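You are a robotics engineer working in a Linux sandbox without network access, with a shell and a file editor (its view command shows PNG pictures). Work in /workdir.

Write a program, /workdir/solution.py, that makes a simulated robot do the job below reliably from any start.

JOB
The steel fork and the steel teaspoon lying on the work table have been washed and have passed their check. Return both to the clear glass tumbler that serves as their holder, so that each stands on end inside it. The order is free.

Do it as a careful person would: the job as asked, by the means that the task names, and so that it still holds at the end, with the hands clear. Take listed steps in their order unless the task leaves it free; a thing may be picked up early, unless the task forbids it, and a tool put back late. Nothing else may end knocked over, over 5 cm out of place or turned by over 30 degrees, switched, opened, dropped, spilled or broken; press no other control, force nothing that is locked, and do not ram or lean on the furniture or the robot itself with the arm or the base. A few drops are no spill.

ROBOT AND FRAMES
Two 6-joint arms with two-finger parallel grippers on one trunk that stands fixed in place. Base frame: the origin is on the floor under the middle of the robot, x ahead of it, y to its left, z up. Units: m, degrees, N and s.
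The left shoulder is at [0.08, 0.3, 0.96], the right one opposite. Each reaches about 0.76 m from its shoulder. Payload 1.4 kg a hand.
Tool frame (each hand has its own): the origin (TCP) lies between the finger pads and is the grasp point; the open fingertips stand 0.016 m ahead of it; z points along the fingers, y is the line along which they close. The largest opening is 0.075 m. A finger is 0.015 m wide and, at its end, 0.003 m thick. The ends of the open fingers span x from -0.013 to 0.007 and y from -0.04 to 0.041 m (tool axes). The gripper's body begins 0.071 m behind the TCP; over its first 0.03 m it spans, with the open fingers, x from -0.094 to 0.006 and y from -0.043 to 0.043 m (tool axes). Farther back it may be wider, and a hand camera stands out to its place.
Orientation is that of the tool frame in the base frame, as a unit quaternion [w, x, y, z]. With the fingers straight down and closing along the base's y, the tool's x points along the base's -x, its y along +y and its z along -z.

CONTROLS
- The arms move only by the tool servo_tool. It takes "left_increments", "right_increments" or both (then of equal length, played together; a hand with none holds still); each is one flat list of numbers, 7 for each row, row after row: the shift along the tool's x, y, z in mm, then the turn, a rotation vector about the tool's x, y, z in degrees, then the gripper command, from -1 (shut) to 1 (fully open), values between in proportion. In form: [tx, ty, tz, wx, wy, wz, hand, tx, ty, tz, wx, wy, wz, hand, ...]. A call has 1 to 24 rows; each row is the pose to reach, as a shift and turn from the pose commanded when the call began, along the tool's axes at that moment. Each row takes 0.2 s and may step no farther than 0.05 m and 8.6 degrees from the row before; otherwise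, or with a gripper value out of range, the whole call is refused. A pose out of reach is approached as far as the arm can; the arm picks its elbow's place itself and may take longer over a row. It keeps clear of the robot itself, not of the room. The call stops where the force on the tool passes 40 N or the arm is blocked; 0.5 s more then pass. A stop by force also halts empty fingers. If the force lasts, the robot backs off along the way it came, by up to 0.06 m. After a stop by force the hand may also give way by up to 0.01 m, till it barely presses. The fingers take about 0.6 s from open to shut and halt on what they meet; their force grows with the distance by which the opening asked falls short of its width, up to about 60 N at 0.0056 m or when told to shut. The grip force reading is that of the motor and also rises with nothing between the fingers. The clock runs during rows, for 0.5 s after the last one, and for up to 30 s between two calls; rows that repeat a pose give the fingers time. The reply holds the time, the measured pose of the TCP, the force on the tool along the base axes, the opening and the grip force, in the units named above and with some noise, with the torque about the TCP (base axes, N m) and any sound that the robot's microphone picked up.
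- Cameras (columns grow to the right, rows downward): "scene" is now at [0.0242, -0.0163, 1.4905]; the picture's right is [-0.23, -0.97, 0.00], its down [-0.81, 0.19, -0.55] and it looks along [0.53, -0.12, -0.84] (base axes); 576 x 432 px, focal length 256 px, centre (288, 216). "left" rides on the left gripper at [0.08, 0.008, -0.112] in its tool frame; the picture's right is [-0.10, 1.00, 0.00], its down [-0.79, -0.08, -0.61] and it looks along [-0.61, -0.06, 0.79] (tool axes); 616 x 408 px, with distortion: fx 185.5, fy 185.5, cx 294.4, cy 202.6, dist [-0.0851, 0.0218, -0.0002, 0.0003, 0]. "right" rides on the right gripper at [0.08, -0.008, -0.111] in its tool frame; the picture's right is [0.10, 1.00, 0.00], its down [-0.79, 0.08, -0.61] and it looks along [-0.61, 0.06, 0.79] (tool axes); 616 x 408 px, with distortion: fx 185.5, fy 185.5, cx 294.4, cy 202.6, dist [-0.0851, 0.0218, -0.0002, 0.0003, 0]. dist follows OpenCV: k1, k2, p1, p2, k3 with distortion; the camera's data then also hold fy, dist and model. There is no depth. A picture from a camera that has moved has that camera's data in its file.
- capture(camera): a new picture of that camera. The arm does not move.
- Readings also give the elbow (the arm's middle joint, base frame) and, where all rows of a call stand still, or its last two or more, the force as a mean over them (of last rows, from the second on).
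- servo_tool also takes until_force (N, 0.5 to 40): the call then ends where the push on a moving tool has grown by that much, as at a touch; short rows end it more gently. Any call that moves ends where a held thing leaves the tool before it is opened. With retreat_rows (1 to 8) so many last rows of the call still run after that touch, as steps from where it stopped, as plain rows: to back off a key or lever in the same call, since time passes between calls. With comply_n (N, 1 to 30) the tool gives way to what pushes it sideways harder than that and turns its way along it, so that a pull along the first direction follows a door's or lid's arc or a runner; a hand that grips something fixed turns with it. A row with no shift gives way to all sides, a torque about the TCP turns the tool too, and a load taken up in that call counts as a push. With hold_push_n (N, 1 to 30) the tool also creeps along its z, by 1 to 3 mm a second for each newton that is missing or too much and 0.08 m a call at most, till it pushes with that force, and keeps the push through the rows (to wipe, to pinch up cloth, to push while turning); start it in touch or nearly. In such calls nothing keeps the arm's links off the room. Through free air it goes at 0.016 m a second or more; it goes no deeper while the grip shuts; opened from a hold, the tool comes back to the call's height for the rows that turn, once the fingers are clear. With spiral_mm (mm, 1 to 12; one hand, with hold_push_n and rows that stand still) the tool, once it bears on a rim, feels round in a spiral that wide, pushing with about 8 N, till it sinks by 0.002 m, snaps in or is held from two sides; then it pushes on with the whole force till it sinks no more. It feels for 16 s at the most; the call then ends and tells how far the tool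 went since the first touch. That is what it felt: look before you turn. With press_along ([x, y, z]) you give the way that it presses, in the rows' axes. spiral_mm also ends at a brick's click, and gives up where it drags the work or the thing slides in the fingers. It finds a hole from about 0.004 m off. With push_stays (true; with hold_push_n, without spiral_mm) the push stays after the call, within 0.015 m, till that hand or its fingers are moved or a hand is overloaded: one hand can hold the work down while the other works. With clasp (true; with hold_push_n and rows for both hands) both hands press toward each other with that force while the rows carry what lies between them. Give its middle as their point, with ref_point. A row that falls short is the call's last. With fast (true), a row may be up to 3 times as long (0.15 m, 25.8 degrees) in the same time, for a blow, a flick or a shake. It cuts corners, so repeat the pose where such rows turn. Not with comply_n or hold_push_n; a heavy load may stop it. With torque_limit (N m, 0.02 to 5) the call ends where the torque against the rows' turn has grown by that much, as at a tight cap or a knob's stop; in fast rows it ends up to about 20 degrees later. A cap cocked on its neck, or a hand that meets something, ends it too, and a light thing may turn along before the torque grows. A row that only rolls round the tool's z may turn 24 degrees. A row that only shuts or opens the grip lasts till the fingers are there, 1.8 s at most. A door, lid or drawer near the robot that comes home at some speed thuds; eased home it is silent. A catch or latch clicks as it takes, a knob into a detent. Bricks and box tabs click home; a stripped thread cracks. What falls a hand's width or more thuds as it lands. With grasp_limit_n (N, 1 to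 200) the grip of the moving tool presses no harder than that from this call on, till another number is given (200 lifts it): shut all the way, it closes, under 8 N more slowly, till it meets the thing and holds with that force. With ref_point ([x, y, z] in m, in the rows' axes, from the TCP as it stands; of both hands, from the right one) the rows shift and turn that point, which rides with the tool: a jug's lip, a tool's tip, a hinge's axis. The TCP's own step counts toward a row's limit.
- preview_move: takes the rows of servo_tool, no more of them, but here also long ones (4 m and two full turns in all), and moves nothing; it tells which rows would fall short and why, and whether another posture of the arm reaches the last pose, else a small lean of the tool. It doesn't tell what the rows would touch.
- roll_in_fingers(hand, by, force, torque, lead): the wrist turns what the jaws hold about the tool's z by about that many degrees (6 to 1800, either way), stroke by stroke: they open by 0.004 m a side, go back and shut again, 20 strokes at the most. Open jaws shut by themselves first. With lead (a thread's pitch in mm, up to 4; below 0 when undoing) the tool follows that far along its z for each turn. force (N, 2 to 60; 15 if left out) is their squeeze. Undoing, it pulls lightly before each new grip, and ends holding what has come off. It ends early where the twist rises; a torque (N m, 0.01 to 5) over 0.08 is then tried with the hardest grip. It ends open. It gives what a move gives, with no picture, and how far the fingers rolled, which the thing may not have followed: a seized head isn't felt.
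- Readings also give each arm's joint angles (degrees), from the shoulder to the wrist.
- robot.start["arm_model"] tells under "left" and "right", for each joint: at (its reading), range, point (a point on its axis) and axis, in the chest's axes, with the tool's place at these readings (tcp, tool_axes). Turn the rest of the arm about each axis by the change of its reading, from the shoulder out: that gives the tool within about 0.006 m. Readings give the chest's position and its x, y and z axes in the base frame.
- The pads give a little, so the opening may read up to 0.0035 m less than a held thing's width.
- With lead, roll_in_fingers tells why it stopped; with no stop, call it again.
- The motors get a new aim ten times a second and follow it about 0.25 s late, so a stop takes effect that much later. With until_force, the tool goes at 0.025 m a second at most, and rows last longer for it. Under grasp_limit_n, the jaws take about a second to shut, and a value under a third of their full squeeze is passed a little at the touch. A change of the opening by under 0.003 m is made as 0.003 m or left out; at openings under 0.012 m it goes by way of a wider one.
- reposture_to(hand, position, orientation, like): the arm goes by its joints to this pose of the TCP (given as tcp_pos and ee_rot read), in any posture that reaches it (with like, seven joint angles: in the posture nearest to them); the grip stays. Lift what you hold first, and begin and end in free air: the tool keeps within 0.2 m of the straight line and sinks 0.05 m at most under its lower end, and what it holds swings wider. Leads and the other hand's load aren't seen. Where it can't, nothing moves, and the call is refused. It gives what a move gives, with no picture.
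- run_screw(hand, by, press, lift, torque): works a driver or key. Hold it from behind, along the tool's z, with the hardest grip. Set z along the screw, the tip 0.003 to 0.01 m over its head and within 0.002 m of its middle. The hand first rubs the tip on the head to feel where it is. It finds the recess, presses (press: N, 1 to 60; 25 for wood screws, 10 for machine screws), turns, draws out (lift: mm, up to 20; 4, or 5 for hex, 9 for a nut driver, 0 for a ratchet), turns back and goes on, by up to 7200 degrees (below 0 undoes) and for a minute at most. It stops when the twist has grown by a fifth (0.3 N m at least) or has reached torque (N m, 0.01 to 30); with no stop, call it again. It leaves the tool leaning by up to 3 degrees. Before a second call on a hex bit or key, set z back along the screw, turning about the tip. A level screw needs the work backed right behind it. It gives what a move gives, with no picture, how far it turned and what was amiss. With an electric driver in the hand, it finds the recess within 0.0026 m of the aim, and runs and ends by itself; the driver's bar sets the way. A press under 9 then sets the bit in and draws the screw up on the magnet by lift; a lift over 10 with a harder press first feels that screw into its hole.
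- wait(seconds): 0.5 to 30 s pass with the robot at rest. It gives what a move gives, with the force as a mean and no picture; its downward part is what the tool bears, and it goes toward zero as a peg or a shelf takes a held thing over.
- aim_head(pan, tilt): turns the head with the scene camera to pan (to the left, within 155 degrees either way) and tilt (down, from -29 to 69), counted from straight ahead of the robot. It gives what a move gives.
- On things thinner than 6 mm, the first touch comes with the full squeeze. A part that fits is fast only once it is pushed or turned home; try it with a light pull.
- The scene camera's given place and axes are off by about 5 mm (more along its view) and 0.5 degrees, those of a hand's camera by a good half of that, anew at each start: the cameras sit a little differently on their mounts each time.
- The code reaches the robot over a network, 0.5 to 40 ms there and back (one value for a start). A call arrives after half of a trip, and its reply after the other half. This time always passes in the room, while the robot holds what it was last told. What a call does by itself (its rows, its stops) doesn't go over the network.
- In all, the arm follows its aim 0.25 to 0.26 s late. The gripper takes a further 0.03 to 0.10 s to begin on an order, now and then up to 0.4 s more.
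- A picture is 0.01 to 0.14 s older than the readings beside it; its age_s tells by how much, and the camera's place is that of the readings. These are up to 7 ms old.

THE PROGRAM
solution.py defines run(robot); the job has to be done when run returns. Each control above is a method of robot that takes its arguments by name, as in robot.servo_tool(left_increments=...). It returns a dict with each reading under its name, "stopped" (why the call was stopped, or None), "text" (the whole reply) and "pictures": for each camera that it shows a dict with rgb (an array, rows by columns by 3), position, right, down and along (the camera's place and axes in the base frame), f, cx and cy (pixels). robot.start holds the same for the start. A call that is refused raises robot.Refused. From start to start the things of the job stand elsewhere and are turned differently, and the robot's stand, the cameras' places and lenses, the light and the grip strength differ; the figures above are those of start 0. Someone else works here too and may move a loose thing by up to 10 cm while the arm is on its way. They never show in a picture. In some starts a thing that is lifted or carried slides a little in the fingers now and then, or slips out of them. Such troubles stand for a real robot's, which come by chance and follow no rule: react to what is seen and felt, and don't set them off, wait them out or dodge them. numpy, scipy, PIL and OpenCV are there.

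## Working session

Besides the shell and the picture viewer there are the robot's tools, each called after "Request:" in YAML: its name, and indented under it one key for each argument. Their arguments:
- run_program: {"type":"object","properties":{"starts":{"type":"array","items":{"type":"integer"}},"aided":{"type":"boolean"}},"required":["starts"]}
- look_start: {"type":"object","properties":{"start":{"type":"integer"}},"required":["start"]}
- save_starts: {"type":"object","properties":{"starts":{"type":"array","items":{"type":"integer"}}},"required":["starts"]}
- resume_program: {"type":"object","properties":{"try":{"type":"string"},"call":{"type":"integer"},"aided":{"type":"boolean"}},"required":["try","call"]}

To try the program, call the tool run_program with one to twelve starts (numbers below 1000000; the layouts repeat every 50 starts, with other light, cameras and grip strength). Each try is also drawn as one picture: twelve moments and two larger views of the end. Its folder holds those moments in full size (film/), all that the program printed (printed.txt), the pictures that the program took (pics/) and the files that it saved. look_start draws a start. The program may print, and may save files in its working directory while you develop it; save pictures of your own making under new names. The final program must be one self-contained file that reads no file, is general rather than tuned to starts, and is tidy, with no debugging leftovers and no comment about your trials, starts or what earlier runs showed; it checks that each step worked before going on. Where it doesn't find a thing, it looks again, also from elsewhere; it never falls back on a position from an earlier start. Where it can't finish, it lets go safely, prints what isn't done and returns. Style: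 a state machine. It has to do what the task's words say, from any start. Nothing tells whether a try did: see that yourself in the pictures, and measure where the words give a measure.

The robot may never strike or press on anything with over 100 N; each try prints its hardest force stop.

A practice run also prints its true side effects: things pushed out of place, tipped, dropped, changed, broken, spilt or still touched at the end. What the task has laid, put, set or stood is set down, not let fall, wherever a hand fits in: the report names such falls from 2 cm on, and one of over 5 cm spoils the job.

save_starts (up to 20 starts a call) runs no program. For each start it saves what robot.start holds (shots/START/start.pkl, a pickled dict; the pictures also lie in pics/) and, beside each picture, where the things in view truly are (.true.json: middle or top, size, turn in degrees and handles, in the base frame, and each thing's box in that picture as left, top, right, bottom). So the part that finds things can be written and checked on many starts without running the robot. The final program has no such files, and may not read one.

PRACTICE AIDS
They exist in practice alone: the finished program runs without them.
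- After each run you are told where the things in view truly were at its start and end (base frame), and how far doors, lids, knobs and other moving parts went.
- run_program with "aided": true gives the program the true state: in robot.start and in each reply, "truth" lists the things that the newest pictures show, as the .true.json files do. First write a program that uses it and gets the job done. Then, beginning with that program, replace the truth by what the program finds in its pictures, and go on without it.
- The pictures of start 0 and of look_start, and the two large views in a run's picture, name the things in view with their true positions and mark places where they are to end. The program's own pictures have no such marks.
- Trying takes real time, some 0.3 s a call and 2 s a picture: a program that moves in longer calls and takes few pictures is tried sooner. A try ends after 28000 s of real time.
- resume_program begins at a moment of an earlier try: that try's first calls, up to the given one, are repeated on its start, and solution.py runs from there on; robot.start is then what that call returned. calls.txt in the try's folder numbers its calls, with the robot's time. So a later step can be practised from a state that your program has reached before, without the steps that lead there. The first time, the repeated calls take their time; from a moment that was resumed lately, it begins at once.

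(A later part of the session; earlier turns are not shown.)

```bash
cd /workdir && ls -la . src dev && cat src/10_head.py src/20_vision.py
```

```text
.:
total 64
drwxr-xr-x  8 agent agent  4096 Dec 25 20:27 .
drwxr-xr-x 22 root  root   4096 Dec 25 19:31 ..
drwxr-xr-x  2 agent agent  4096 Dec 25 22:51 dev
drwxr-xr-x  2 agent agent  4096 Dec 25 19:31 pics
drwxr-xr-x 20 agent agent  4096 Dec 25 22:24 runs
drwxr-xr-x 52 agent agent  4096 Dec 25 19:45 shots
-rw-r--r--  1 agent agent 30662 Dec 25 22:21 solution.py
drwxr-xr-x  2 agent agent  4096 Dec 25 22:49 src
drwxr-xr-x  3 agent agent  4096 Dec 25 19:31 start0

dev:
total 21732
drwxr-xr-x 2 agent agent    4096 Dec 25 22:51 .
drwxr-xr-x 8 agent agent    4096 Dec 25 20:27 ..
-rw-r--r-- 1 agent agent    7157 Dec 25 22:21 aided_job.py
-rw-r--r-- 1 agent agent    1723 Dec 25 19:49 base.py
-rw-r--r-- 1 agent agent     170 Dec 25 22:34 build.sh
-rw-r--r-- 1 agent agent     909 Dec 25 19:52 cam.py
-rw-r--r-- 1 agent agent    4493 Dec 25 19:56 core0.py
-rw-r--r-- 1 agent agent     480 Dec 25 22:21 data.py
-rw-r--r-- 1 agent agent    1482 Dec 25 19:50 e1.py
-rw-r--r-- 1 agent agent    1328 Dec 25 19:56 e2.py
-rw-r--r-- 1 agent agent    2109 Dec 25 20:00 e3.py
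-rw-r--r-- 1 agent agent    1107 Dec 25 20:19 e4.py
-rw-r--r-- 1 agent agent    1142 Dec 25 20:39 e5.py
-rw-r--r-- 1 agent agent    2683 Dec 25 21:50 e6.py
-rw-r--r-- 1 agent agent     971 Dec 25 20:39 harness.py
-rw-r--r-- 1 agent agent    1657 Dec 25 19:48 kin.py
-rw-r--r-- 1 agent agent     319 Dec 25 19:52 lib.py
-rw-r--r-- 1 agent agent   53620 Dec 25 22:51 m.py
-rw-r--r-- 1 agent agent     808 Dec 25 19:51 mont.py
-rw-r--r-- 1 agent agent     892 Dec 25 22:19 pics.py
-rw-r--r-- 1 agent agent    1337 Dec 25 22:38 sets.py
-rw-r--r-- 1 agent agent 4331006 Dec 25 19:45 sheet0.png
-rw-r--r-- 1 agent agent 4281444 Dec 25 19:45 sheet1.png
-rw-r--r-- 1 agent agent 4041129 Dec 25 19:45 sheet2.png
-rw-r--r-- 1 agent agent 4391345 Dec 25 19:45 sheet3.png
-rw-r--r-- 1 agent agent  823322 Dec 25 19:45 sheet4.png
-rw-r--r-- 1 agent agent     876 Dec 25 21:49 show.py
-rw-r--r-- 1 agent agent    1092 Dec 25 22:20 slide.py
-rw-r--r-- 1 agent agent    1424 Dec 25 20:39 spy.py
-rw-r--r-- 1 agent agent    1068 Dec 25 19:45 summ.py
-rw-r--r-- 1 agent agent     348 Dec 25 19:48 t1.py
-rw-r--r-- 1 agent agent     368 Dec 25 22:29 t10.py
-rw-r--r-- 1 agent agent     530 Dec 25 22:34 t11.py
-rw-r--r-- 1 agent agent     410 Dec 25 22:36 t12.py
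-rw-r--r-- 1 agent agent     886 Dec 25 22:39 t13.py
-rw-r--r-- 1 agent agent     877 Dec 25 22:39 t14.py
-rw-r--r-- 1 agent agent     690 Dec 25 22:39 t15.py
-rw-r--r-- 1 agent agent     869 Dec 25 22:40 t16.py
-rw-r--r-- 1 agent agent    1365 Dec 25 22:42 t17.py
-rw-r--r-- 1 agent agent    1479 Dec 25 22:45 t18.py
-rw-r--r-- 1 agent agent    1544 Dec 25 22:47 t19.py
-rw-r--r-- 1 agent agent     989 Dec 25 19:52 t2.py
-rw-r--r-- 1 agent agent    1150 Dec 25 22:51 t20.py
-rw-r--r-- 1 agent agent    2025 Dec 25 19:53 t3.py
-rw-r--r-- 1 agent agent    1156 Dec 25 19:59 t4.py
-rw-r--r-- 1 agent agent     332 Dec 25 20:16 t5.py
-rw-r--r-- 1 agent agent    1414 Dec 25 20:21 t6.py
-rw-r--r-- 1 agent agent     481 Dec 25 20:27 t7.py
-rw-r--r-- 1 agent agent     492 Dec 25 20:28 t8.py
-rw-r--r-- 1 agent agent     416 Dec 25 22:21 t9.py
-rw-r--r-- 1 agent agent 2088566 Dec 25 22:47 v.png
-rw-r--r-- 1 agent agent 2033434 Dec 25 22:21 v1.png

src:
total 72
drwxr-xr-x 2 agent agent  4096 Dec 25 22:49 .
drwxr-xr-x 8 agent agent  4096 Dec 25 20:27 ..
-rw-r--r-- 1 agent agent  5271 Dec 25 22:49 10_head.py
-rw-r--r-- 1 agent agent 12352 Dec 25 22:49 20_vision.py
-rw-r--r-- 1 agent agent  8115 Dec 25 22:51 30_arm.py
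-rw-r--r-- 1 agent agent 11419 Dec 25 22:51 40_plan.py
-rw-r--r-- 1 agent agent 16457 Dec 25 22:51 50_job.py
"""Stand the fork and the teaspoon, heads down, in the glass tumbler.

The head camera surveys the table.  A hand then finds a piece with its own camera, pinches the
handle, turns it upright, takes its bearings on the rim and lowers the piece into the glass.
A piece that lies so that no hand can do this in one go is first laid down in a better place.
Lengths are in metres and angles in radians; a place is the frame of a piece on the table.
"""
import itertools
import math
from dataclasses import dataclass

import cv2
import numpy as np
from scipy.spatial.transform import Rotation

UP = np.array([0.0, 0.0, 1.0])
DEG = math.pi / 180

TABLE_Z = 0.9
GLASS_FLOOR_Z = TABLE_Z + 0.012
RIM_Z = TABLE_Z + 0.092
RIM_RADIUS = 0.0385
BORE_RADIUS = 0.035


@dataclass(frozen=True)
class Shape:
    """A piece of cutlery as it lies; each station is a distance from the tip of its head."""
    name: str
    stations_mm: tuple
    widths_mm: tuple
    heights_mm: tuple
    carry_at: float     # station for carrying it level: near its balance, well off the table
    stand_at: float     # station for standing it up: keeps the fingers above the rim

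    @property
    def length(self):
        return self.stations_mm[-1] / 1000

    def width(self, station):
        return np.interp(station * 1000, self.stations_mm, self.widths_mm) / 1000

    def height(self, station):
        return np.interp(station * 1000, self.stations_mm, self.heights_mm) / 1000

    def points(self, station, across=0.0):
        """Points in its own frame: origin on the table under its middle, x to the head."""
        station, across = np.broadcast_arrays(station, across)
        return np.stack([self.length / 2 - station, across, self.height(station)], -1)

    def spine(self, count):
        return self.points(np.linspace(0, self.length, count))

    def outline(self, count=21):
        """Left edge, spine and right edge at evenly spaced stations: (count, 3, 3)."""
        station = np.linspace(0, self.length, count)[:, None]
        return self.points(station, self.width(station) / 2 * [1, 0, -1])


SPOON = Shape("teaspoon",
              (0, 5, 12, 25, 35, 45, 51, 60, 90, 107, 120, 133, 140),
              (6, 16, 24, 29, 26, 13, 5, 4.5, 6.5, 7.5, 8, 8.5, 6),
              (10, 10, 10, 10, 11, 12, 12.5, 11.5, 6.3, 3.2, 1.6, 2, 3),
              carry_at=0.078, stand_at=0.094)
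FORK = Shape("fork",
             (0, 15, 33, 45, 52, 60, 70, 80, 100, 120, 140, 170, 195),
             (22, 22, 23, 24, 25, 22, 13, 6, 6.5, 8, 9, 11, 9),
             (21, 9.5, 1.5, 3.5, 5.5, 8.3, 11.6, 12, 9.7, 7.3, 4.3, 1.7, 2.5),
             carry_at=0.102, stand_at=0.126)
PIECES = (SPOON, FORK)      # the short one first, so that no tall handle is in the hand's way


class Setback(Exception):
    """A step did not work out as planned."""


# ---------------------------------------------------------------- geometry

def unit(v):
    v = np.asarray(v, float)
    return v / np.linalg.norm(v, axis=-1, keepdims=True)


def turn(vector):
    """Rotation matrices from rotation vectors, for any leading shape."""
    vector = np.asarray(vector, float)
    return Rotation.from_rotvec(vector.reshape(-1, 3)).as_matrix().reshape(vector.shape + (3,))


def turn_about(axis, angle):
    return turn(np.asarray(angle, float)[..., None] * np.eye(3)["xyz".index(axis)])


def rotation_vector(matrix):
    return Rotation.from_matrix(matrix).as_rotvec()


def level(azimuth):
    """The horizontal unit vector of this azimuth."""
    azimuth = np.asarray(azimuth, float)
    return np.stack([np.cos(azimuth), np.sin(azimuth), 0 * azimuth], -1)


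def azimuth_of(v):
    return np.arctan2(v[..., 1], v[..., 0])


def flat_distance(a, b):
    return np.hypot(a[..., 0] - b[..., 0], a[..., 1] - b[..., 1])


def grid(*axes):
    """All combinations of the values, as one flat array for each axis."""
    return [a.ravel() for a in np.meshgrid(*axes, indexing="ij")]


def spread(half_range, step):
    count = round(half_range / step)
    return np.arange(-count, count + 1) * step


@dataclass
class Pose:
    """A frame, or an array of frames."""
    p: np.ndarray
    R: np.ndarray

    def __getitem__(self, index):
        return Pose(self.p[index], self.R[index])

    def __matmul__(self, other):
        return Pose(self.p + (self.R @ other.p[..., None])[..., 0], self.R @ other.R)

    def inverse(self):
        back = np.swapaxes(self.R, -1, -2)
        return Pose(-(back @ self.p[..., None])[..., 0], back)

    def place(self, points):
        """Points (n, 3) of this frame in the outer frame: (..., n, 3)."""
        return self.p[..., None, :] + points @ np.swapaxes(self.R, -1, -2)

    def moved(self, shift):
        return Pose(self.p + shift, self.R)


IDENTITY = Pose(np.zeros(3), np.eye(3))


def lying(x, y, heading):
    """The frame of a piece that lies on the table."""
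    x, y, heading = np.broadcast_arrays(x, y, heading)
    return Pose(np.stack([x, y, np.full(x.shape, TABLE_Z)], -1), turn_about("z", heading))


def aimed(azimuth, pitch, roll=0.0):
    """Tool axes that point along an azimuth, pitched down, with the hand's camera below."""
    return (turn_about("z", azimuth) @ turn_about("y", math.pi / 2 + np.asarray(pitch))
            @ turn_about("z", roll))


# ---------------------------------------------------------------- vision

class View:
    """A picture with its camera's pose and lens."""

    def __init__(self, picture):
        self.rgb = picture["rgb"].astype(np.float32) + 8
        axes = Rotation.from_matrix(np.c_[picture["right"], picture["down"], picture["along"]])
        self.pose = Pose(np.array(picture["position"], float), axes.as_matrix())
        self.focal = np.array([picture["f"], picture.get("fy", picture["f"])])
        self.centre = np.array([picture["cx"], picture["cy"]]) - 0.5
        self.radial = picture.get("dist", (0.0, 0.0))[:2]
        self.visible = np.ones(self.rgb.shape[:2], np.uint8)

    def pixels(self, points):
        local = (points - self.pose.p) @ self.pose.R
        flat = local[..., :2] / np.maximum(local[..., 2:], 0.005)
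        square = flat[..., :1] ** 2 + flat[..., 1:] ** 2
        bend = 1 + square * (self.radial[0] + square * self.radial[1])
        return np.clip(flat * bend * self.focal + self.centre, -2000, 2000)

    @staticmethod
    def read(image, pixels):
        """The image's values at these pixels; zero outside it."""
        flat = pixels.reshape(-1, 2).astype(np.float32)
        block = np.pad(flat, ((0, 1024 - len(flat) % 1024), (0, 0))).reshape(-1, 1024, 2)
        values = cv2.remap(image, block, None, cv2.INTER_LINEAR).reshape(-1, *image.shape[2:])
        return values[:len(flat)].reshape(pixels.shape[:-1] + image.shape[2:])

    def sample(self, image, points):
        return self.read(image, self.pixels(points))

    def scale(self, point):
        """Pixels per metre at this point."""
        return self.focal[0] / np.linalg.norm(point - self.pose.p)

    def silhouette(self, points):
        """A mask of the convex body with these corners, and of a little around it."""
        mask = np.zeros_like(self.visible)
        cv2.fillConvexPoly(mask, cv2.convexHull(self.pixels(points).round().astype(np.int32)), 1)
        return cv2.dilate(mask, disc(6))

    def hide_gripper(self, hand):
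        parts = [[(x, side * (hand.gap / 2 + y), z) for x, y, z in FINGER_CORNERS]
                 for side in (1, -1)]
        for corners in parts + [PALM_CORNERS]:
            self.visible &= 1 - self.silhouette(hand.pose.place(np.array(corners)))


def disc(diameter):
    size = 2 * round(diameter / 2) + 1
    return cv2.getStructuringElement(cv2.MORPH_ELLIPSE, (size, size))


def blurred(image, sigma):
    return cv2.GaussianBlur(image, (0, 0), sigma)


def climb(score, seeds, steps, climbers=12):
    """Improve the best of the seeds (rows of parameters); returns the winner and its score."""
    values = np.concatenate([score(part) for part in np.array_split(seeds, len(seeds) // 2000 + 1)])
    points = seeds[np.argsort(-values)[:climbers]]
    moves = np.transpose(grid(*[(0, -1, 1)] * len(steps))) * steps
    for size in (1, 1, 1, 1, 0.5, 0.5, 0.5, 0.25, 0.25):
        trials = points[:, None] + size * moves
        values = score(trials.reshape(-1, len(steps))).reshape(len(points), -1)
        points = trials[np.arange(len(points)), values.argmax(1)]
    return points[values.max(1).argmax()], values.max()


def table_spots(centre, half_x, half_y, step):
    x, y = grid(spread(half_x, step), spread(half_y, step))
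    return np.c_[centre[0] + x, centre[1] + y, np.full(len(x), TABLE_Z)]


def ring(count, radius=RIM_RADIUS):
    return radius * level(np.arange(count) * math.tau / count)


class Tabletop:
    """Sorts a picture into bare table, glinting steel and large things that hide the table.

    Within `radius` of `centre`, most of what the picture shows has to be bare table.
    """

    def __init__(self, view, centre, radius):
        self.view = view
        self.scale = scale = view.scale(centre)
        spots = table_spots(centre, radius, radius, 0.01)
        spots = spots[view.sample(view.visible, spots) > 0]
        if len(spots) < 10:
            raise Setback("the table is out of view")
        light = np.log(view.rgb)
        shade = blurred(light, 0.0006 * scale + 0.1)
        shade -= np.median(view.sample(shade, spots), 0)
        bare = (np.ptp(shade, axis=-1) < 0.12) & (np.abs(shade[..., 1]) < 0.35) & (view.visible > 0)
        for _ in range(2):
            weight = bare.astype(np.float32)
            ground = (blurred(shade * weight[..., None], 0.016 * scale)
                      / (blurred(weight, 0.016 * scale)[..., None] + 1e-4))
            contrast = np.abs(shade - ground).max(-1)
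            bare &= contrast < 0.1

        plain = ((contrast < 0.2) | (view.visible == 0)).astype(np.uint8)
        _, labels, stats, _ = cv2.connectedComponentsWithStats(plain, connectivity=4)
        wide = (stats[:, cv2.CC_STAT_AREA] > (0.12 * scale) ** 2)[labels] & (plain > 0)
        covered = cv2.morphologyEx((~wide).astype(np.uint8), cv2.MORPH_OPEN, disc(0.05 * scale))
        self.table = view.visible & (1 - cv2.dilate(covered, disc(4)))
        self.unexplained = view.visible.copy()

        if scale > 600:     # from close by, fine detail tells even pale steel from its shadow
            detail = blurred(np.abs(blurred(light, 0.7) - blurred(light, 1.4)).max(-1), 0.8) + 0.001
            grain = np.median(view.sample(detail, spots))
            self.steel = np.clip(np.log(detail / (1.6 * grain)) / 1.8, 0, 1)
            self.halo = 0.001 + 3.8 / scale
        else:
            detail = cv2.morphologyEx(shade, cv2.MORPH_GRADIENT, disc(2)).max(-1)
            self.steel = np.tanh(np.maximum(detail - 0.04, 0) / 0.2
                                 + np.maximum(contrast - 0.25, 0) / 0.4)
            self.halo = 0.001 + 2.5 / scale

    def fit(self, shape, poses_of, seeds, steps, known, doubt=lambda rows: 0):
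        """The best of the poses that `poses_of` makes from rows of parameters, and its score.

        A pose scores, up to 1, by steel within its outline and none just around it.
        """
        station = np.linspace(0.001, shape.length - 0.001, round(shape.length / 0.004))[:, None]
        half = shape.width(station) / 2
        inside = shape.points(station, half * [-0.95, -0.3, 0.3, 0.95]).reshape(-1, 3)
        beside = shape.points(station, (half + self.halo) * [-1, 1]).reshape(-1, 3)
        past = self.halo * np.array([[1], [1.5], [2.5]])
        ends = np.r_[-past, shape.length + past]
        beyond = shape.points(ends, shape.width(ends) * [-0.3, 0, 0.3]).reshape(-1, 3)
        steel = self.steel * known
        signs = (steel - np.float32(0.3) * known) / 0.7

        def score(rows):
            poses = poses_of(rows)
            return (self.view.sample(signs, poses.place(inside)).mean(-1)
                    - self.view.sample(steel, poses.place(beside)).mean(-1)
                    - 0.3 * self.view.sample(steel, poses.place(beyond)).mean(-1) - doubt(rows))

        spine = shape.points(np.linspace(0.006, shape.length - 0.006, 10))
        along = self.view.sample(cv2.dilate(steel, disc(0.004 * self.scale)),
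                                 poses_of(seeds).place(spine)).mean(-1)
        best, value = climb(score, seeds[np.argsort(-along)[:4000]], steps)
        return poses_of(best[None])[0], value

    def find_lying(self, shape, spots):
        """The best fit of a lying piece with its middle near one of the spots."""
        known = self.table & self.unexplained
        marks = self.view.sample(cv2.dilate(self.steel * known, disc(2)), spots)
        index, heading = grid(np.argsort(-marks)[:2000], np.arange(0, 360, 6) * DEG)
        return self.fit(shape, lambda rows: lying(*rows.T), np.c_[spots[index, :2], heading],
                        [0.002, 0.002, 1.5 * DEG], known)

    def find_near(self, shape, place):
        """The best fit near a place, either way round, at a height that may be a little off."""
        def poses_of(rows):
            along, across, twist, rise = rows.T
            poses = place @ Pose(np.c_[along, across, 0 * along], turn_about("z", twist))
            sight = self.view.pose.p - poses.p
            return poses.moved(sight * (rise / sight[:, 2])[:, None])

        twists = np.r_[spread(15, 3), 180 + spread(15, 3)] * DEG
        seeds = np.transpose(grid(spread(0.048, 0.006), spread(0.045, 0.003), twists, [0.0]))
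        return self.fit(shape, poses_of, seeds, [0.002, 0.002, 1.2 * DEG, 0.004], self.table,
                        doubt=lambda rows: (rows[:, 3] / 0.06) ** 2)

    def find_standing(self, shape, glass):
        """The best fit of a piece with its head on the glass's floor and its handle on the rim."""
        tip, rest = shape.points(np.array([0.0, 0.09]))
        chord = turn_about("y", math.atan2(tip[2] - rest[2], 0.09))

        def poses_of(rows):
            x, y, bearing, spin = rows.T
            foot = np.c_[glass[0] + x, glass[1] + y, np.full(len(x), GLASS_FLOOR_Z)]
            down = unit(foot - glass - (BORE_RADIUS - 0.002) * level(bearing))
            axes = (turn_about("z", azimuth_of(down)) @ turn_about("y", -np.arcsin(down[:, 2]))
                    @ turn_about("x", spin) @ chord)
            return Pose(foot - axes @ tip, axes)

        seeds = np.transpose(grid(spread(0.03, 0.006), spread(0.03, 0.006),
                                  np.arange(0, 360, 10) * DEG, np.arange(0, 360, 45) * DEG))
        rim = self.view.pixels(glass + ring(48)).round().astype(np.int32)
        known = cv2.polylines(self.unexplained.copy(), [rim], True, 0, round(self.halo * self.scale))
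        return self.fit(shape, poses_of, seeds[np.hypot(*seeds.T[:2]) < 0.031],
                        [0.002, 0.002, 3 * DEG, 12 * DEG], known,
                        doubt=lambda rows: (np.hypot(*rows.T[:2]) / 0.04) ** 12)

    def room(self, points):
        """How far each point is from the table's edge and from large things on it."""
        step = 0.005
        x, y = np.meshgrid(np.arange(0, 1, step), np.arange(-0.6, 0.6, step))
        table = self.view.sample(self.table, np.stack([x, y, np.full(x.shape, TABLE_Z)], -1))
        distances = step * cv2.distanceTransform(table, cv2.DIST_L2, 5)
        return View.read(distances, (points[..., :2] + [0, 0.6]) / step)

    def explain(self, shape, pose):
        """Keep a piece that has been recognised from being taken for the other one."""
        outline = pose.place(shape.outline().reshape(-1, 3))
        for first in range(0, len(outline) - 3, 6):
            self.unexplained &= 1 - self.view.silhouette(outline[first:first + 9])


def rim_scorer(view, width):
    """A function that tells, up to 1, how much of each ring shows as a thin dark line."""
    light = blurred(np.log(view.rgb[..., :2].mean(-1)), 0.6)

    def score(rings):
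        pixels = view.pixels(rings)
        tangent = np.roll(pixels, 1, -2) - np.roll(pixels, -1, -2)
        across = width * unit(tangent[..., ::-1] * [1, -1] + 1e-9)
        line, one, other = (view.read(light, pixels + side * across) for side in (0, 1, -1))
        depth = np.minimum(one, other) - line
        return np.tanh(np.maximum(depth, -0.01) / 0.08).mean(-1)

    return score


def find_rim(view, spots):
    """The middle of the rim that fits best over one of the spots, and its score."""
    score, circle = rim_scorer(view, 2.0), ring(32)
    best, value = climb(lambda rows: score(np.insert(rows, 2, RIM_Z, 1)[:, None] + circle),
                        spots[:, :2], [0.0015, 0.0015])
    return np.r_[best, RIM_Z], value


def sight_rim(view, tool, glass):
    """Fit the rim in a hand's picture, allowing for the give in its wrist.

    Returns the tool's true pose in the frame of its reading, the rim's middle and the score.
    """
    score, circle = rim_scorer(view, 2.5), ring(48)
    away = unit((glass - view.pose.p) * [1, 1, 0])

    def unpack(rows):
        give = turn(rows[:, :3])
        return Pose(WRIST_PIVOT - give @ WRIST_PIVOT, give), glass + rows[:, 3:] * away

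    def rate(rows):
        give, middle = unpack(rows)
        seen = (tool @ give.inverse() @ tool.inverse()).place(middle[:, None] + circle)
        return score(seen) - (rows[:, 3] / 0.12) ** 2

    seeds = np.transpose(grid(spread(7.8, 0.6) * DEG, spread(9, 0.3) * DEG, [0.0],
                              spread(0.036, 0.012)))
    best, value = climb(rate, seeds, [0.2 * DEG, 0.15 * DEG, 0.8 * DEG, 0.003])
    give, middle = unpack(best[None])
    return give[0], middle[0], value
```

```bash
cd /workdir && cat src/30_arm.py src/40_plan.py
```

```text
# ---------------------------------------------------------------- arms

SHOULDER_OFFSET, UPPER_ARM, FOREARM, WRIST_LINK = 0.02, 0.264, 0.2523, 0.074
FOREARM_BEND = math.atan2(0.06, 0.245)
TCP_FROM_WRIST = np.array([0.044, 0.0, 0.166])
WRIST_PIVOT = np.array([-0.044, 0.0, -0.22])     # about here the loaded wrist gives way
JOINT_LOW = np.array([-140, -86, 15, -86.5, -84, -116]) * DEG
JOINT_HIGH = np.array([140, 116, 170, 86.5, 84, 116]) * DEG
FULL_OPENING = 0.075
FINGER_REACH = 0.016
FINGER_HALF_WIDTH = 0.007
CAMERA_IN_TOOL = np.array([0.08, 0.0, -0.112])

# Spheres (x, y, z, radius) in the tool frame that cover the hand, from the fingertips back.
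HAND_SPHERES = np.array(
    [(x, side * y, z, radius) for x, y, z, radius in
     [(0.0, 0.015, 0.009, 0.007), (-0.003, 0.022, -0.02, 0.01), (-0.035, 0.02, -0.025, 0.012),
      (-0.005, 0.04, -0.05, 0.013), (-0.08, 0.035, -0.068, 0.014)] for side in (1, -1)]
    + [(-0.044, 0, -0.07, 0.04), (-0.044, 0, -0.12, 0.042), (-0.044, 0, -0.175, 0.05),
       (-0.044, 0, -0.24, 0.05), (0.04, 0, -0.117, 0.01), (0.085, 0, -0.118, 0.018)])
FINGERTIPS = 2
# Corners of a finger in the tool frame, with y counted outward from its pad.
FINGER_CORNERS = [(x, y, z) for x, thickness, z in
                  [(0.007, 0.003, 0.016), (-0.007, 0.003, 0.016), (0.006, 0.03, -0.05),
                   (-0.06, 0.03, -0.05), (0.006, 0.03, -0.07), (-0.06, 0.03, -0.07)]
                  for y in (0, thickness)]
PALM_CORNERS = list(itertools.product((0.008, -0.09), (-0.06, 0.06), (-0.066, -0.15)))


class Hand:
    """One arm: its kinematics, its readings and its moves.

    Joints are counted alike for both arms: yaw, shoulder, elbow, wrist pitch, swing, roll.
    """

    def __init__(self, robot, name):
        self.robot = robot
        self.name = name
        self.side = 1 if name == "left" else -1
        self.base = np.array([0.06, 0.3 * self.side, 0.96])
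        self.parked = np.array([50 * self.side, -25, 110, 50, 0, 0]) * DEG
        self.reading = robot.start
        self.commanded = self.pose
        self.opening = FULL_OPENING

    @property
    def pose(self):
        w, x, y, z = self.reading[self.name + "_ee_rot"]
        return Pose(np.array(self.reading[self.name + "_tcp_pos"], float),
                    Rotation.from_quat([x, y, z, w]).as_matrix())

    @property
    def gap(self):
        return self.reading[self.name + "_width"]

    @property
    def lag(self):
        """How far the hand is above where it is told to be."""
        return self.pose.p[2] - self.commanded.p[2]

    def forward(self, joints):
        yaw, shoulder, elbow, pitch, swing, roll = np.moveaxis(joints, -1, 0)

        def link(angle):
            return np.sin(angle)[..., None] * level(yaw) + np.cos(angle)[..., None] * UP

        total = shoulder + elbow + pitch
        wrist = (self.base + SHOULDER_OFFSET * level(yaw) + UPPER_ARM * link(shoulder)
                 + FOREARM * link(shoulder + elbow - FOREARM_BEND) + WRIST_LINK * link(total))
        axes = (turn_about("z", yaw) @ turn_about("y", total) @ turn_about("x", -swing)
                @ turn_about("z", roll))
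        return Pose(wrist + axes @ TCP_FROM_WRIST, axes)

    def joints_for(self, pose):
        """The elbow-up joints for poses, and how far each pose is inside the arm's limits."""
        wrist = pose.p - pose.R @ TCP_FROM_WRIST - self.base
        yaw = azimuth_of(wrist)
        out, x, z = level(yaw), pose.R[..., 0], pose.R[..., 2]
        swing = np.arcsin(np.clip(np.cross(out, z)[..., 2], -1, 1))
        total = np.arctan2((z * out).sum(-1), z[..., 2])
        ahead = (wrist * out).sum(-1) - SHOULDER_OFFSET - WRIST_LINK * np.sin(total)
        above = wrist[..., 2] - WRIST_LINK * np.cos(total)
        span = np.hypot(ahead, above)
        fold = np.arccos(np.clip((span ** 2 - UPPER_ARM ** 2 - FOREARM ** 2)
                                 / (2 * UPPER_ARM * FOREARM), -1, 1))
        shoulder = np.arctan2(ahead, above) - np.arctan2(FOREARM * np.sin(fold),
                                                         UPPER_ARM + FOREARM * np.cos(fold))
        elbow = fold + FOREARM_BEND
        pitch = (total - shoulder - elbow + math.pi) % math.tau - math.pi
        unrolled = np.cos(total)[..., None] * out - np.sin(total)[..., None] * UP
        roll = np.arctan2((x * np.cross(z, unrolled)).sum(-1), (x * unrolled).sum(-1))
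        joints = np.stack([yaw, shoulder, elbow, pitch, swing, roll], -1)
        to_stops = np.minimum(joints - JOINT_LOW, JOINT_HIGH - joints).min(-1)
        return joints, np.minimum(UPPER_ARM + FOREARM - span, 0.12 * to_stops)

    def spare_reach(self, pose):
        return self.joints_for(pose)[1]

    def play(self, poses, **options):
        """Command the poses, one a row."""
        grip = 2 * self.opening / FULL_OPENING - 1
        for first in range(0, len(poses), 24):
            rows, batch = [], poses[first:first + 24]
            for pose in batch:
                step = self.commanded.inverse() @ pose
                rows += [*(1000 * step.p), *(rotation_vector(step.R) / DEG), grip]
            self.reading = self.robot.servo_tool(
                **{self.name + "_increments": [float(v) for v in rows]}, **options)
            stopped = self.reading["stopped"]
            fell_short = stopped or any("out of reach" in key for key in self.reading)
            self.commanded = self.pose if fell_short else batch[-1]
            if stopped:
                raise Setback(f"the {self.name} hand was stopped: {stopped}")

    def glide(self, goal, pace=0.012):
        """Move in a straight line, by `pace` a row."""
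        start = self.commanded
        twist = rotation_vector(start.R.T @ goal.R)
        rows = math.ceil(max(np.linalg.norm(goal.p - start.p) / pace,
                             np.linalg.norm(twist) / (4 * DEG), 1))
        self.play([Pose(start.p + t * (goal.p - start.p), start.R @ turn(t * twist))
                   for t in np.arange(1, rows + 1) / rows])

    def settle(self, goal, most=0.015):
        """Glide to a pose and make up for the distance by which the soft joints miss it."""
        self.glide(goal)
        for _ in range(3):
            miss = goal.p - self.pose.p
            aim = self.commanded.moved(miss)
            if (np.linalg.norm(miss) < 0.0025 or self.spare_reach(aim) < 0
                    or np.linalg.norm(aim.p - goal.p) > most):
                break
            self.glide(aim)

    def follow(self, joint_path):
        """Move along a finely sampled path of joints, starting and ending gently."""
        path = self.forward(joint_path)
        twists = rotation_vector(np.swapaxes(path.R[:-1], 1, 2) @ path.R[1:])
        effort = np.maximum(np.linalg.norm(np.diff(path.p, axis=0), axis=1) / 0.03,
                            np.linalg.norm(twists, axis=1) / (6 * DEG))
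        effort = np.r_[0, np.cumsum(effort)]
        speeds = np.ones(math.ceil(effort[-1]) + 1)
        speeds[[0, -1]] = 0.5
        marks = np.interp(np.cumsum(speeds) / speeds.sum() * effort[-1], effort,
                          np.arange(len(effort)))
        joints = np.stack([np.interp(marks, np.arange(len(effort)), column)
                           for column in joint_path.T], -1)
        self.play([self.forward(row) for row in joints])

    def touch_down(self, pose, push):
        """Sink on a pose and past it till the table holds the hand `push` above its aim."""
        self.glide(pose.moved(0.004 * UP), pace=0.008)
        stalled = 0.0
        for _ in range(9):
            before = self.pose.p[2]
            self.glide(self.commanded.moved(-0.004 * UP))
            sunk = before - self.pose.p[2]
            stalled = stalled + 0.004 - sunk if sunk < 0.003 else 0.0
            if stalled > 0.003 and self.lag > push:
                return
        raise Setback(f"the {self.name} hand did not feel the table")

    def set_opening(self, opening, rows=4, sink=0.0, **options):
        self.opening = opening
        self.play([self.commanded.moved(-sink * min(1, row / 2) * UP)
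                   for row in range(1, rows + 1)], **options)
# ---------------------------------------------------------------- planning

HOVER = 0.032           # height over a grasp from which the hand looks, and to which it lifts
GRASP_OPENING = 0.03
RIM_GAP = 0.03          # height of the hanging head over the rim while it is aimed
EXTRA_MOVE_COST = 3.0


@dataclass
class Obstacles:
    """What a hand has to keep off: the table, the glass and some spheres (x, y, z, radius)."""
    glass: np.ndarray
    spheres: list

    def off_things(self, points, radii):
        gap = np.ones(points.shape[:-1])
        if self.glass is not None:
            out = flat_distance(points, self.glass) - RIM_RADIUS - 0.002
            up = points[..., 2] - RIM_Z
            gap = np.where((out > 0) & (up > 0), np.hypot(out, up), np.maximum(out, up))
        for sphere in self.spheres:
            gap = np.minimum(gap, np.linalg.norm(points - sphere[:3], axis=-1) - sphere[3])
        return (gap - radii).min(-1)

    @staticmethod
    def off_table(points, radii):
        return (points[..., 2] - TABLE_Z - radii).min(-1)


def spheres_around(points, radius):
    return np.c_[points, np.broadcast_to(radius, len(points))]


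def find_path(hand, goal_joints, obstacles, load=None):
    """The shortest of a family of arched joint paths that keeps clear."""
    body = HAND_SPHERES if load is None else np.r_[HAND_SPHERES, load]
    start = hand.joints_for(hand.commanded)[0]
    arches = np.zeros((140, 6))
    arches[:, 1:4] = np.transpose(grid([0, -4, -8, -14, -22, -32, -45], [0, -12, 12, -25, 25],
                                       [0, -15, 15, -35])) * DEG

    def paths(arch, count):
        t = np.linspace(0, 1, count)[:, None]
        joints = start + (goal_joints - start) * t * t * (3 - 2 * t)
        return np.clip(joints + arch[..., None, :] * np.sin(math.pi * t),
                       np.minimum(JOINT_LOW, start), np.maximum(JOINT_HIGH, start))

    poses = hand.forward(paths(arches, 40))
    points = poses.place(body[:, :3])
    travelled = np.linalg.norm(np.diff(points, axis=1), axis=-1).mean(-1).cumsum(-1)
    travelled = np.pad(travelled, ((0, 0), (1, 0)))
    cost, blocked = travelled[:, -1].copy(), False
    for gap, margin in ((obstacles.off_table(points, body[:, 3]), 0.035),
                        (obstacles.off_things(points, body[:, 3]), 0.04)):
        wanted = np.minimum(margin, np.minimum(
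            gap[:, :1] + 0.2 * travelled, gap[:, -1:] + 0.2 * (travelled[:, -1:] - travelled)))
        lack = (wanted - gap).max(-1)
        cost += 30 * np.maximum(lack, 0)
        blocked = blocked | (lack > 0.022)
    if blocked.all():
        raise Setback(f"there is no clear way for the {hand.name} hand")
    return paths(arches[np.argmin(np.where(blocked, np.inf, cost))], 200)


@dataclass
class Grasp:
    """A pinch across the handle.

    `tool` is the tool's pose in the piece's frame with the fingertips on the table.
    """
    hand: Hand
    station: float
    tool: Pose
    awkwardness: float

    @classmethod
    def of(cls, hand, shape, station, tilt, bank, camera_side=1):
        """Tilt turns the fingers to the camera's side; bank turns them round the handle."""
        axes = (np.diag([camera_side, -camera_side, -1.0]) @ turn_about("x", bank)
                @ turn_about("y", tilt))
        depth = (shape.height(station) - FINGER_HALF_WIDTH * abs(axes[2, 0])) / -axes[2, 2]
        tcp = shape.points(station) + (depth - FINGER_REACH) * axes[:, 2]
        awkwardness = (bank / (18 * DEG)) ** 2 + (tilt / (35 * DEG)) ** 2 + 0.2 * (camera_side < 0)
        return cls(hand, station, Pose(tcp, axes), awkwardness)

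    @property
    def open_dip(self):
        """How much lower than when shut the lower of the open fingertips reaches."""
        return abs(self.tool.R[2, 1]) * (GRASP_OPENING - 0.006) / 2

    def cost(self, places, obstacles, margin):
        """The cost of this grasp for each place of the piece; infinite where it cannot be."""
        poses = places @ self.tool
        spare = np.minimum(self.hand.spare_reach(poses),
                           self.hand.spare_reach(poses.moved(HOVER * UP)))
        cost = np.full(len(spare), np.inf)
        near = spare > margin
        points = poses[near].place(HAND_SPHERES[:, :3])
        room = obstacles.off_things(points, HAND_SPHERES[:, 3])
        over = obstacles.off_table(points[:, FINGERTIPS:], HAND_SPHERES[FINGERTIPS:, 3])
        cost[near] = np.where(
            (room > 0.004 + margin) & (over > 0.005),
            self.awkwardness + np.exp(-spare[near] / 0.006) + 4 * np.exp(-room / 0.012), np.inf)
        return cost


@dataclass
class Hold:
    """A piece in a hand.

    `piece` is its frame in the tool's; `give` is the tool's true frame in that of its reading.
    """
    hand: Hand
    shape: Shape
    station: float
    piece: Pose
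    give: Pose

    def points(self, points):
        """Points of the piece in the frame of the tool's reading."""
        return (self.give @ self.piece).place(points)

    def spheres(self):
        station = np.linspace(0, self.shape.length, 9)
        return spheres_around(self.points(self.shape.points(station)), self.shape.width(station) / 3)


@dataclass
class Insertion:
    """The tool's poses with the head over the glass, just in it, and on its floor."""
    above: Pose
    entered: Pose
    inside: Pose
    cost: float


def plan_insertion(hold, glass, standing):
    """How to stand a held piece so that it nearly leans on the rim; None if out of reach."""
    hand, outline = hold.hand, hold.points(hold.shape.outline().reshape(-1, 3))
    azimuth = azimuth_of(glass - hand.base)
    pitch, roll, ahead, aside = grid(np.arange(-18, 50, 3) * DEG, spread(21, 7) * DEG,
                                     spread(0.018, 0.0045), spread(0.0135, 0.0045))
    tips = (np.r_[glass[:2], GLASS_FLOOR_Z + 0.002] + ahead[:, None] * level(azimuth)
            + aside[:, None] * level(azimuth + math.pi / 2))
    axes = aimed(azimuth, pitch, roll)
    poses = Pose(tips - axes @ outline[1], axes)

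    hand_points = poses.place(hold.give.place(HAND_SPHERES[:, :3]))
    lowest = hand_points[..., 2] - HAND_SPHERES[:, 3]
    drop = np.maximum.reduce([RIM_Z + 0.008 - lowest[:, :4].min(-1),
                              TABLE_Z + 0.016 - lowest.min(-1), 0 * pitch])
    poses = poses.moved(drop[:, None] * UP)
    points = poses.place(outline)
    to_wall = BORE_RADIUS - flat_distance(points, glass)
    head_room = np.where(points[..., 2] < RIM_Z - 0.035, to_wall, 1).min(-1)
    rim_room = np.where(points[..., 2] < RIM_Z + 0.004, to_wall, 1).min(-1)
    pinch = poses.place(hold.points(hold.shape.points([hold.station])))[:, 0]
    lean = np.arccos(unit(pinch - points[:, 1])[:, 2])
    spare = hand.spare_reach(poses)
    cost = ((drop / 0.006) ** 2 + 3 * np.exp(-head_room / 0.005) + ((rim_room - 0.007) / 0.008) ** 2
            + ((lean - 18 * DEG) / (16 * DEG)) ** 2 + 0.3 * (roll / (21 * DEG)) ** 2
            + 2 * np.exp(-spare / 0.004))
    for other in standing:
        swept = points[:, :outline.shape[0] * 2 // 3]
        apart = np.hypot(flat_distance(swept[:, :, None], other),
                         np.maximum(swept[:, :, None, 2] - other[:, 2], 0)).min((1, 2))
        cost += 4 * np.exp(-apart / 0.007)
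    cost[(drop > 0.018) | (head_room < 0.005) | (rim_room < 0.003) | (spare < 0.001)] = np.inf

    for best in np.argsort(cost)[:400]:
        if cost[best] == np.inf:
            break
        offset = points[best, :15].mean(0) - glass
        for relief, share in itertools.product(np.arange(0, 25, 4) * DEG, (0, 0.5)):
            axes = aimed(azimuth, pitch[best] - relief, roll[best])
            above = Pose(glass + share * offset - axes @ outline[:15].mean(0), axes)
            above = above.moved((RIM_Z + RIM_GAP - above.place(outline)[:, 2].min()) * UP)
            entered = above.moved(-(RIM_GAP + 0.022) * UP)
            if min(hand.spare_reach(above), hand.spare_reach(entered)) > 0.003:
                return Insertion(above, entered, poses[best],
                                 cost[best] + relief / (20 * DEG) + 0.5 * share)
    return None


def stand_grasps(hand, shape, glass, standing):
    """Grasps from which this hand can stand the piece in the glass, with that step's cost."""
    for tilt in np.array([-5, 3, 11, 19, 26]) * DEG:
        grasps = [Grasp.of(hand, shape, shape.stand_at, tilt, bank * DEG) for bank in (0, -8, 8)]
        hold = Hold(hand, shape, shape.stand_at, grasps[0].tool.inverse(), IDENTITY)
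        insertion = plan_insertion(hold, glass, standing)
        if insertion:
            yield from ((grasp, insertion.cost + 0.5 * (grasp is not grasps[0])) for grasp in grasps)


def plan_grasp(hands, shape, place, lay_places, obstacles, standing):
    """The next grasp on the cheapest way to the glass, by up to two moves on the table.

    Returns the grasp and the place at which to lay the piece (None: stand it in the glass).
    """
    finals = [entry for hand in hands
              for entry in stand_grasps(hand, shape, obstacles.glass, standing)]
    if not finals:
        raise Setback("the glass is out of reach")
    here = place[None]
    direct = [grasp.cost(here, obstacles, 0.001)[0] + rest for grasp, rest in finals]
    best_cost, best = min(direct), (finals[int(np.argmin(direct))][0], None)
    if best_cost < min(rest for _, rest in finals) + EXTRA_MOVE_COST:
        return best

    carries = [Grasp.of(hand, shape, shape.carry_at, tilt * DEG, bank * DEG, side)
               for hand, side, tilt, bank in itertools.product(
                   hands, (1, -1), (-40, -30, -20, -10, 0, 12, 24), spread(40, 10))]
    laying = np.array([grasp.cost(lay_places, obstacles, 0.002) for grasp in carries])
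    to_go = np.min([grasp.cost(lay_places, obstacles, 0.007) + rest for grasp, rest in finals], 0)
    onward = (laying + to_go).min(1, keepdims=True, initial=np.inf)
    to_go = np.minimum(to_go, (laying + onward).min(0) + EXTRA_MOVE_COST + 0.5)
    twist = np.abs(azimuth_of(lay_places.R[:, :, 0] @ place.R))
    to_go += 2 * flat_distance(lay_places.p, place.p) + 0.15 * twist
    for grasp, costs in zip(carries, laying + to_go):
        cost = grasp.cost(here, obstacles, 0.001)[0] + costs.min(initial=np.inf) + EXTRA_MOVE_COST
        if cost < best_cost:
            best_cost, best = cost, (grasp, lay_places[np.argmin(costs)])
    if best_cost == np.inf:
        raise Setback(f"no hand can get at the {shape.name}")
    return best


def plan_vantage(hand, target, distance, elevation, above, aside):
    """A pose from which the hand's camera sees a target from about this distance and elevation.

    The target then lies `above` the way that the fingers point and `aside` to the left of it.
    """
    farther, lower, swing = grid(np.arange(0, 0.3, 0.015), np.arange(0, 21, 3) * DEG,
                                 spread(30, 10) * DEG)
    azimuth = azimuth_of(target - hand.base) + swing
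    axes = aimed(azimuth, elevation - lower + above)
    eye = target - (distance + farther)[:, None] * aimed(azimuth + aside, elevation - lower)[..., 2]
    poses = Pose(eye - axes @ CAMERA_IN_TOOL, axes)
    cost = farther / 0.05 + lower / (8 * DEG) + np.abs(swing) / (20 * DEG)
    cost[hand.spare_reach(poses) < 0.008] = np.inf
    if cost.min() == np.inf:
        raise Setback(f"the {hand.name} hand cannot get a view of the glass")
    return poses[np.argmin(cost)]
```

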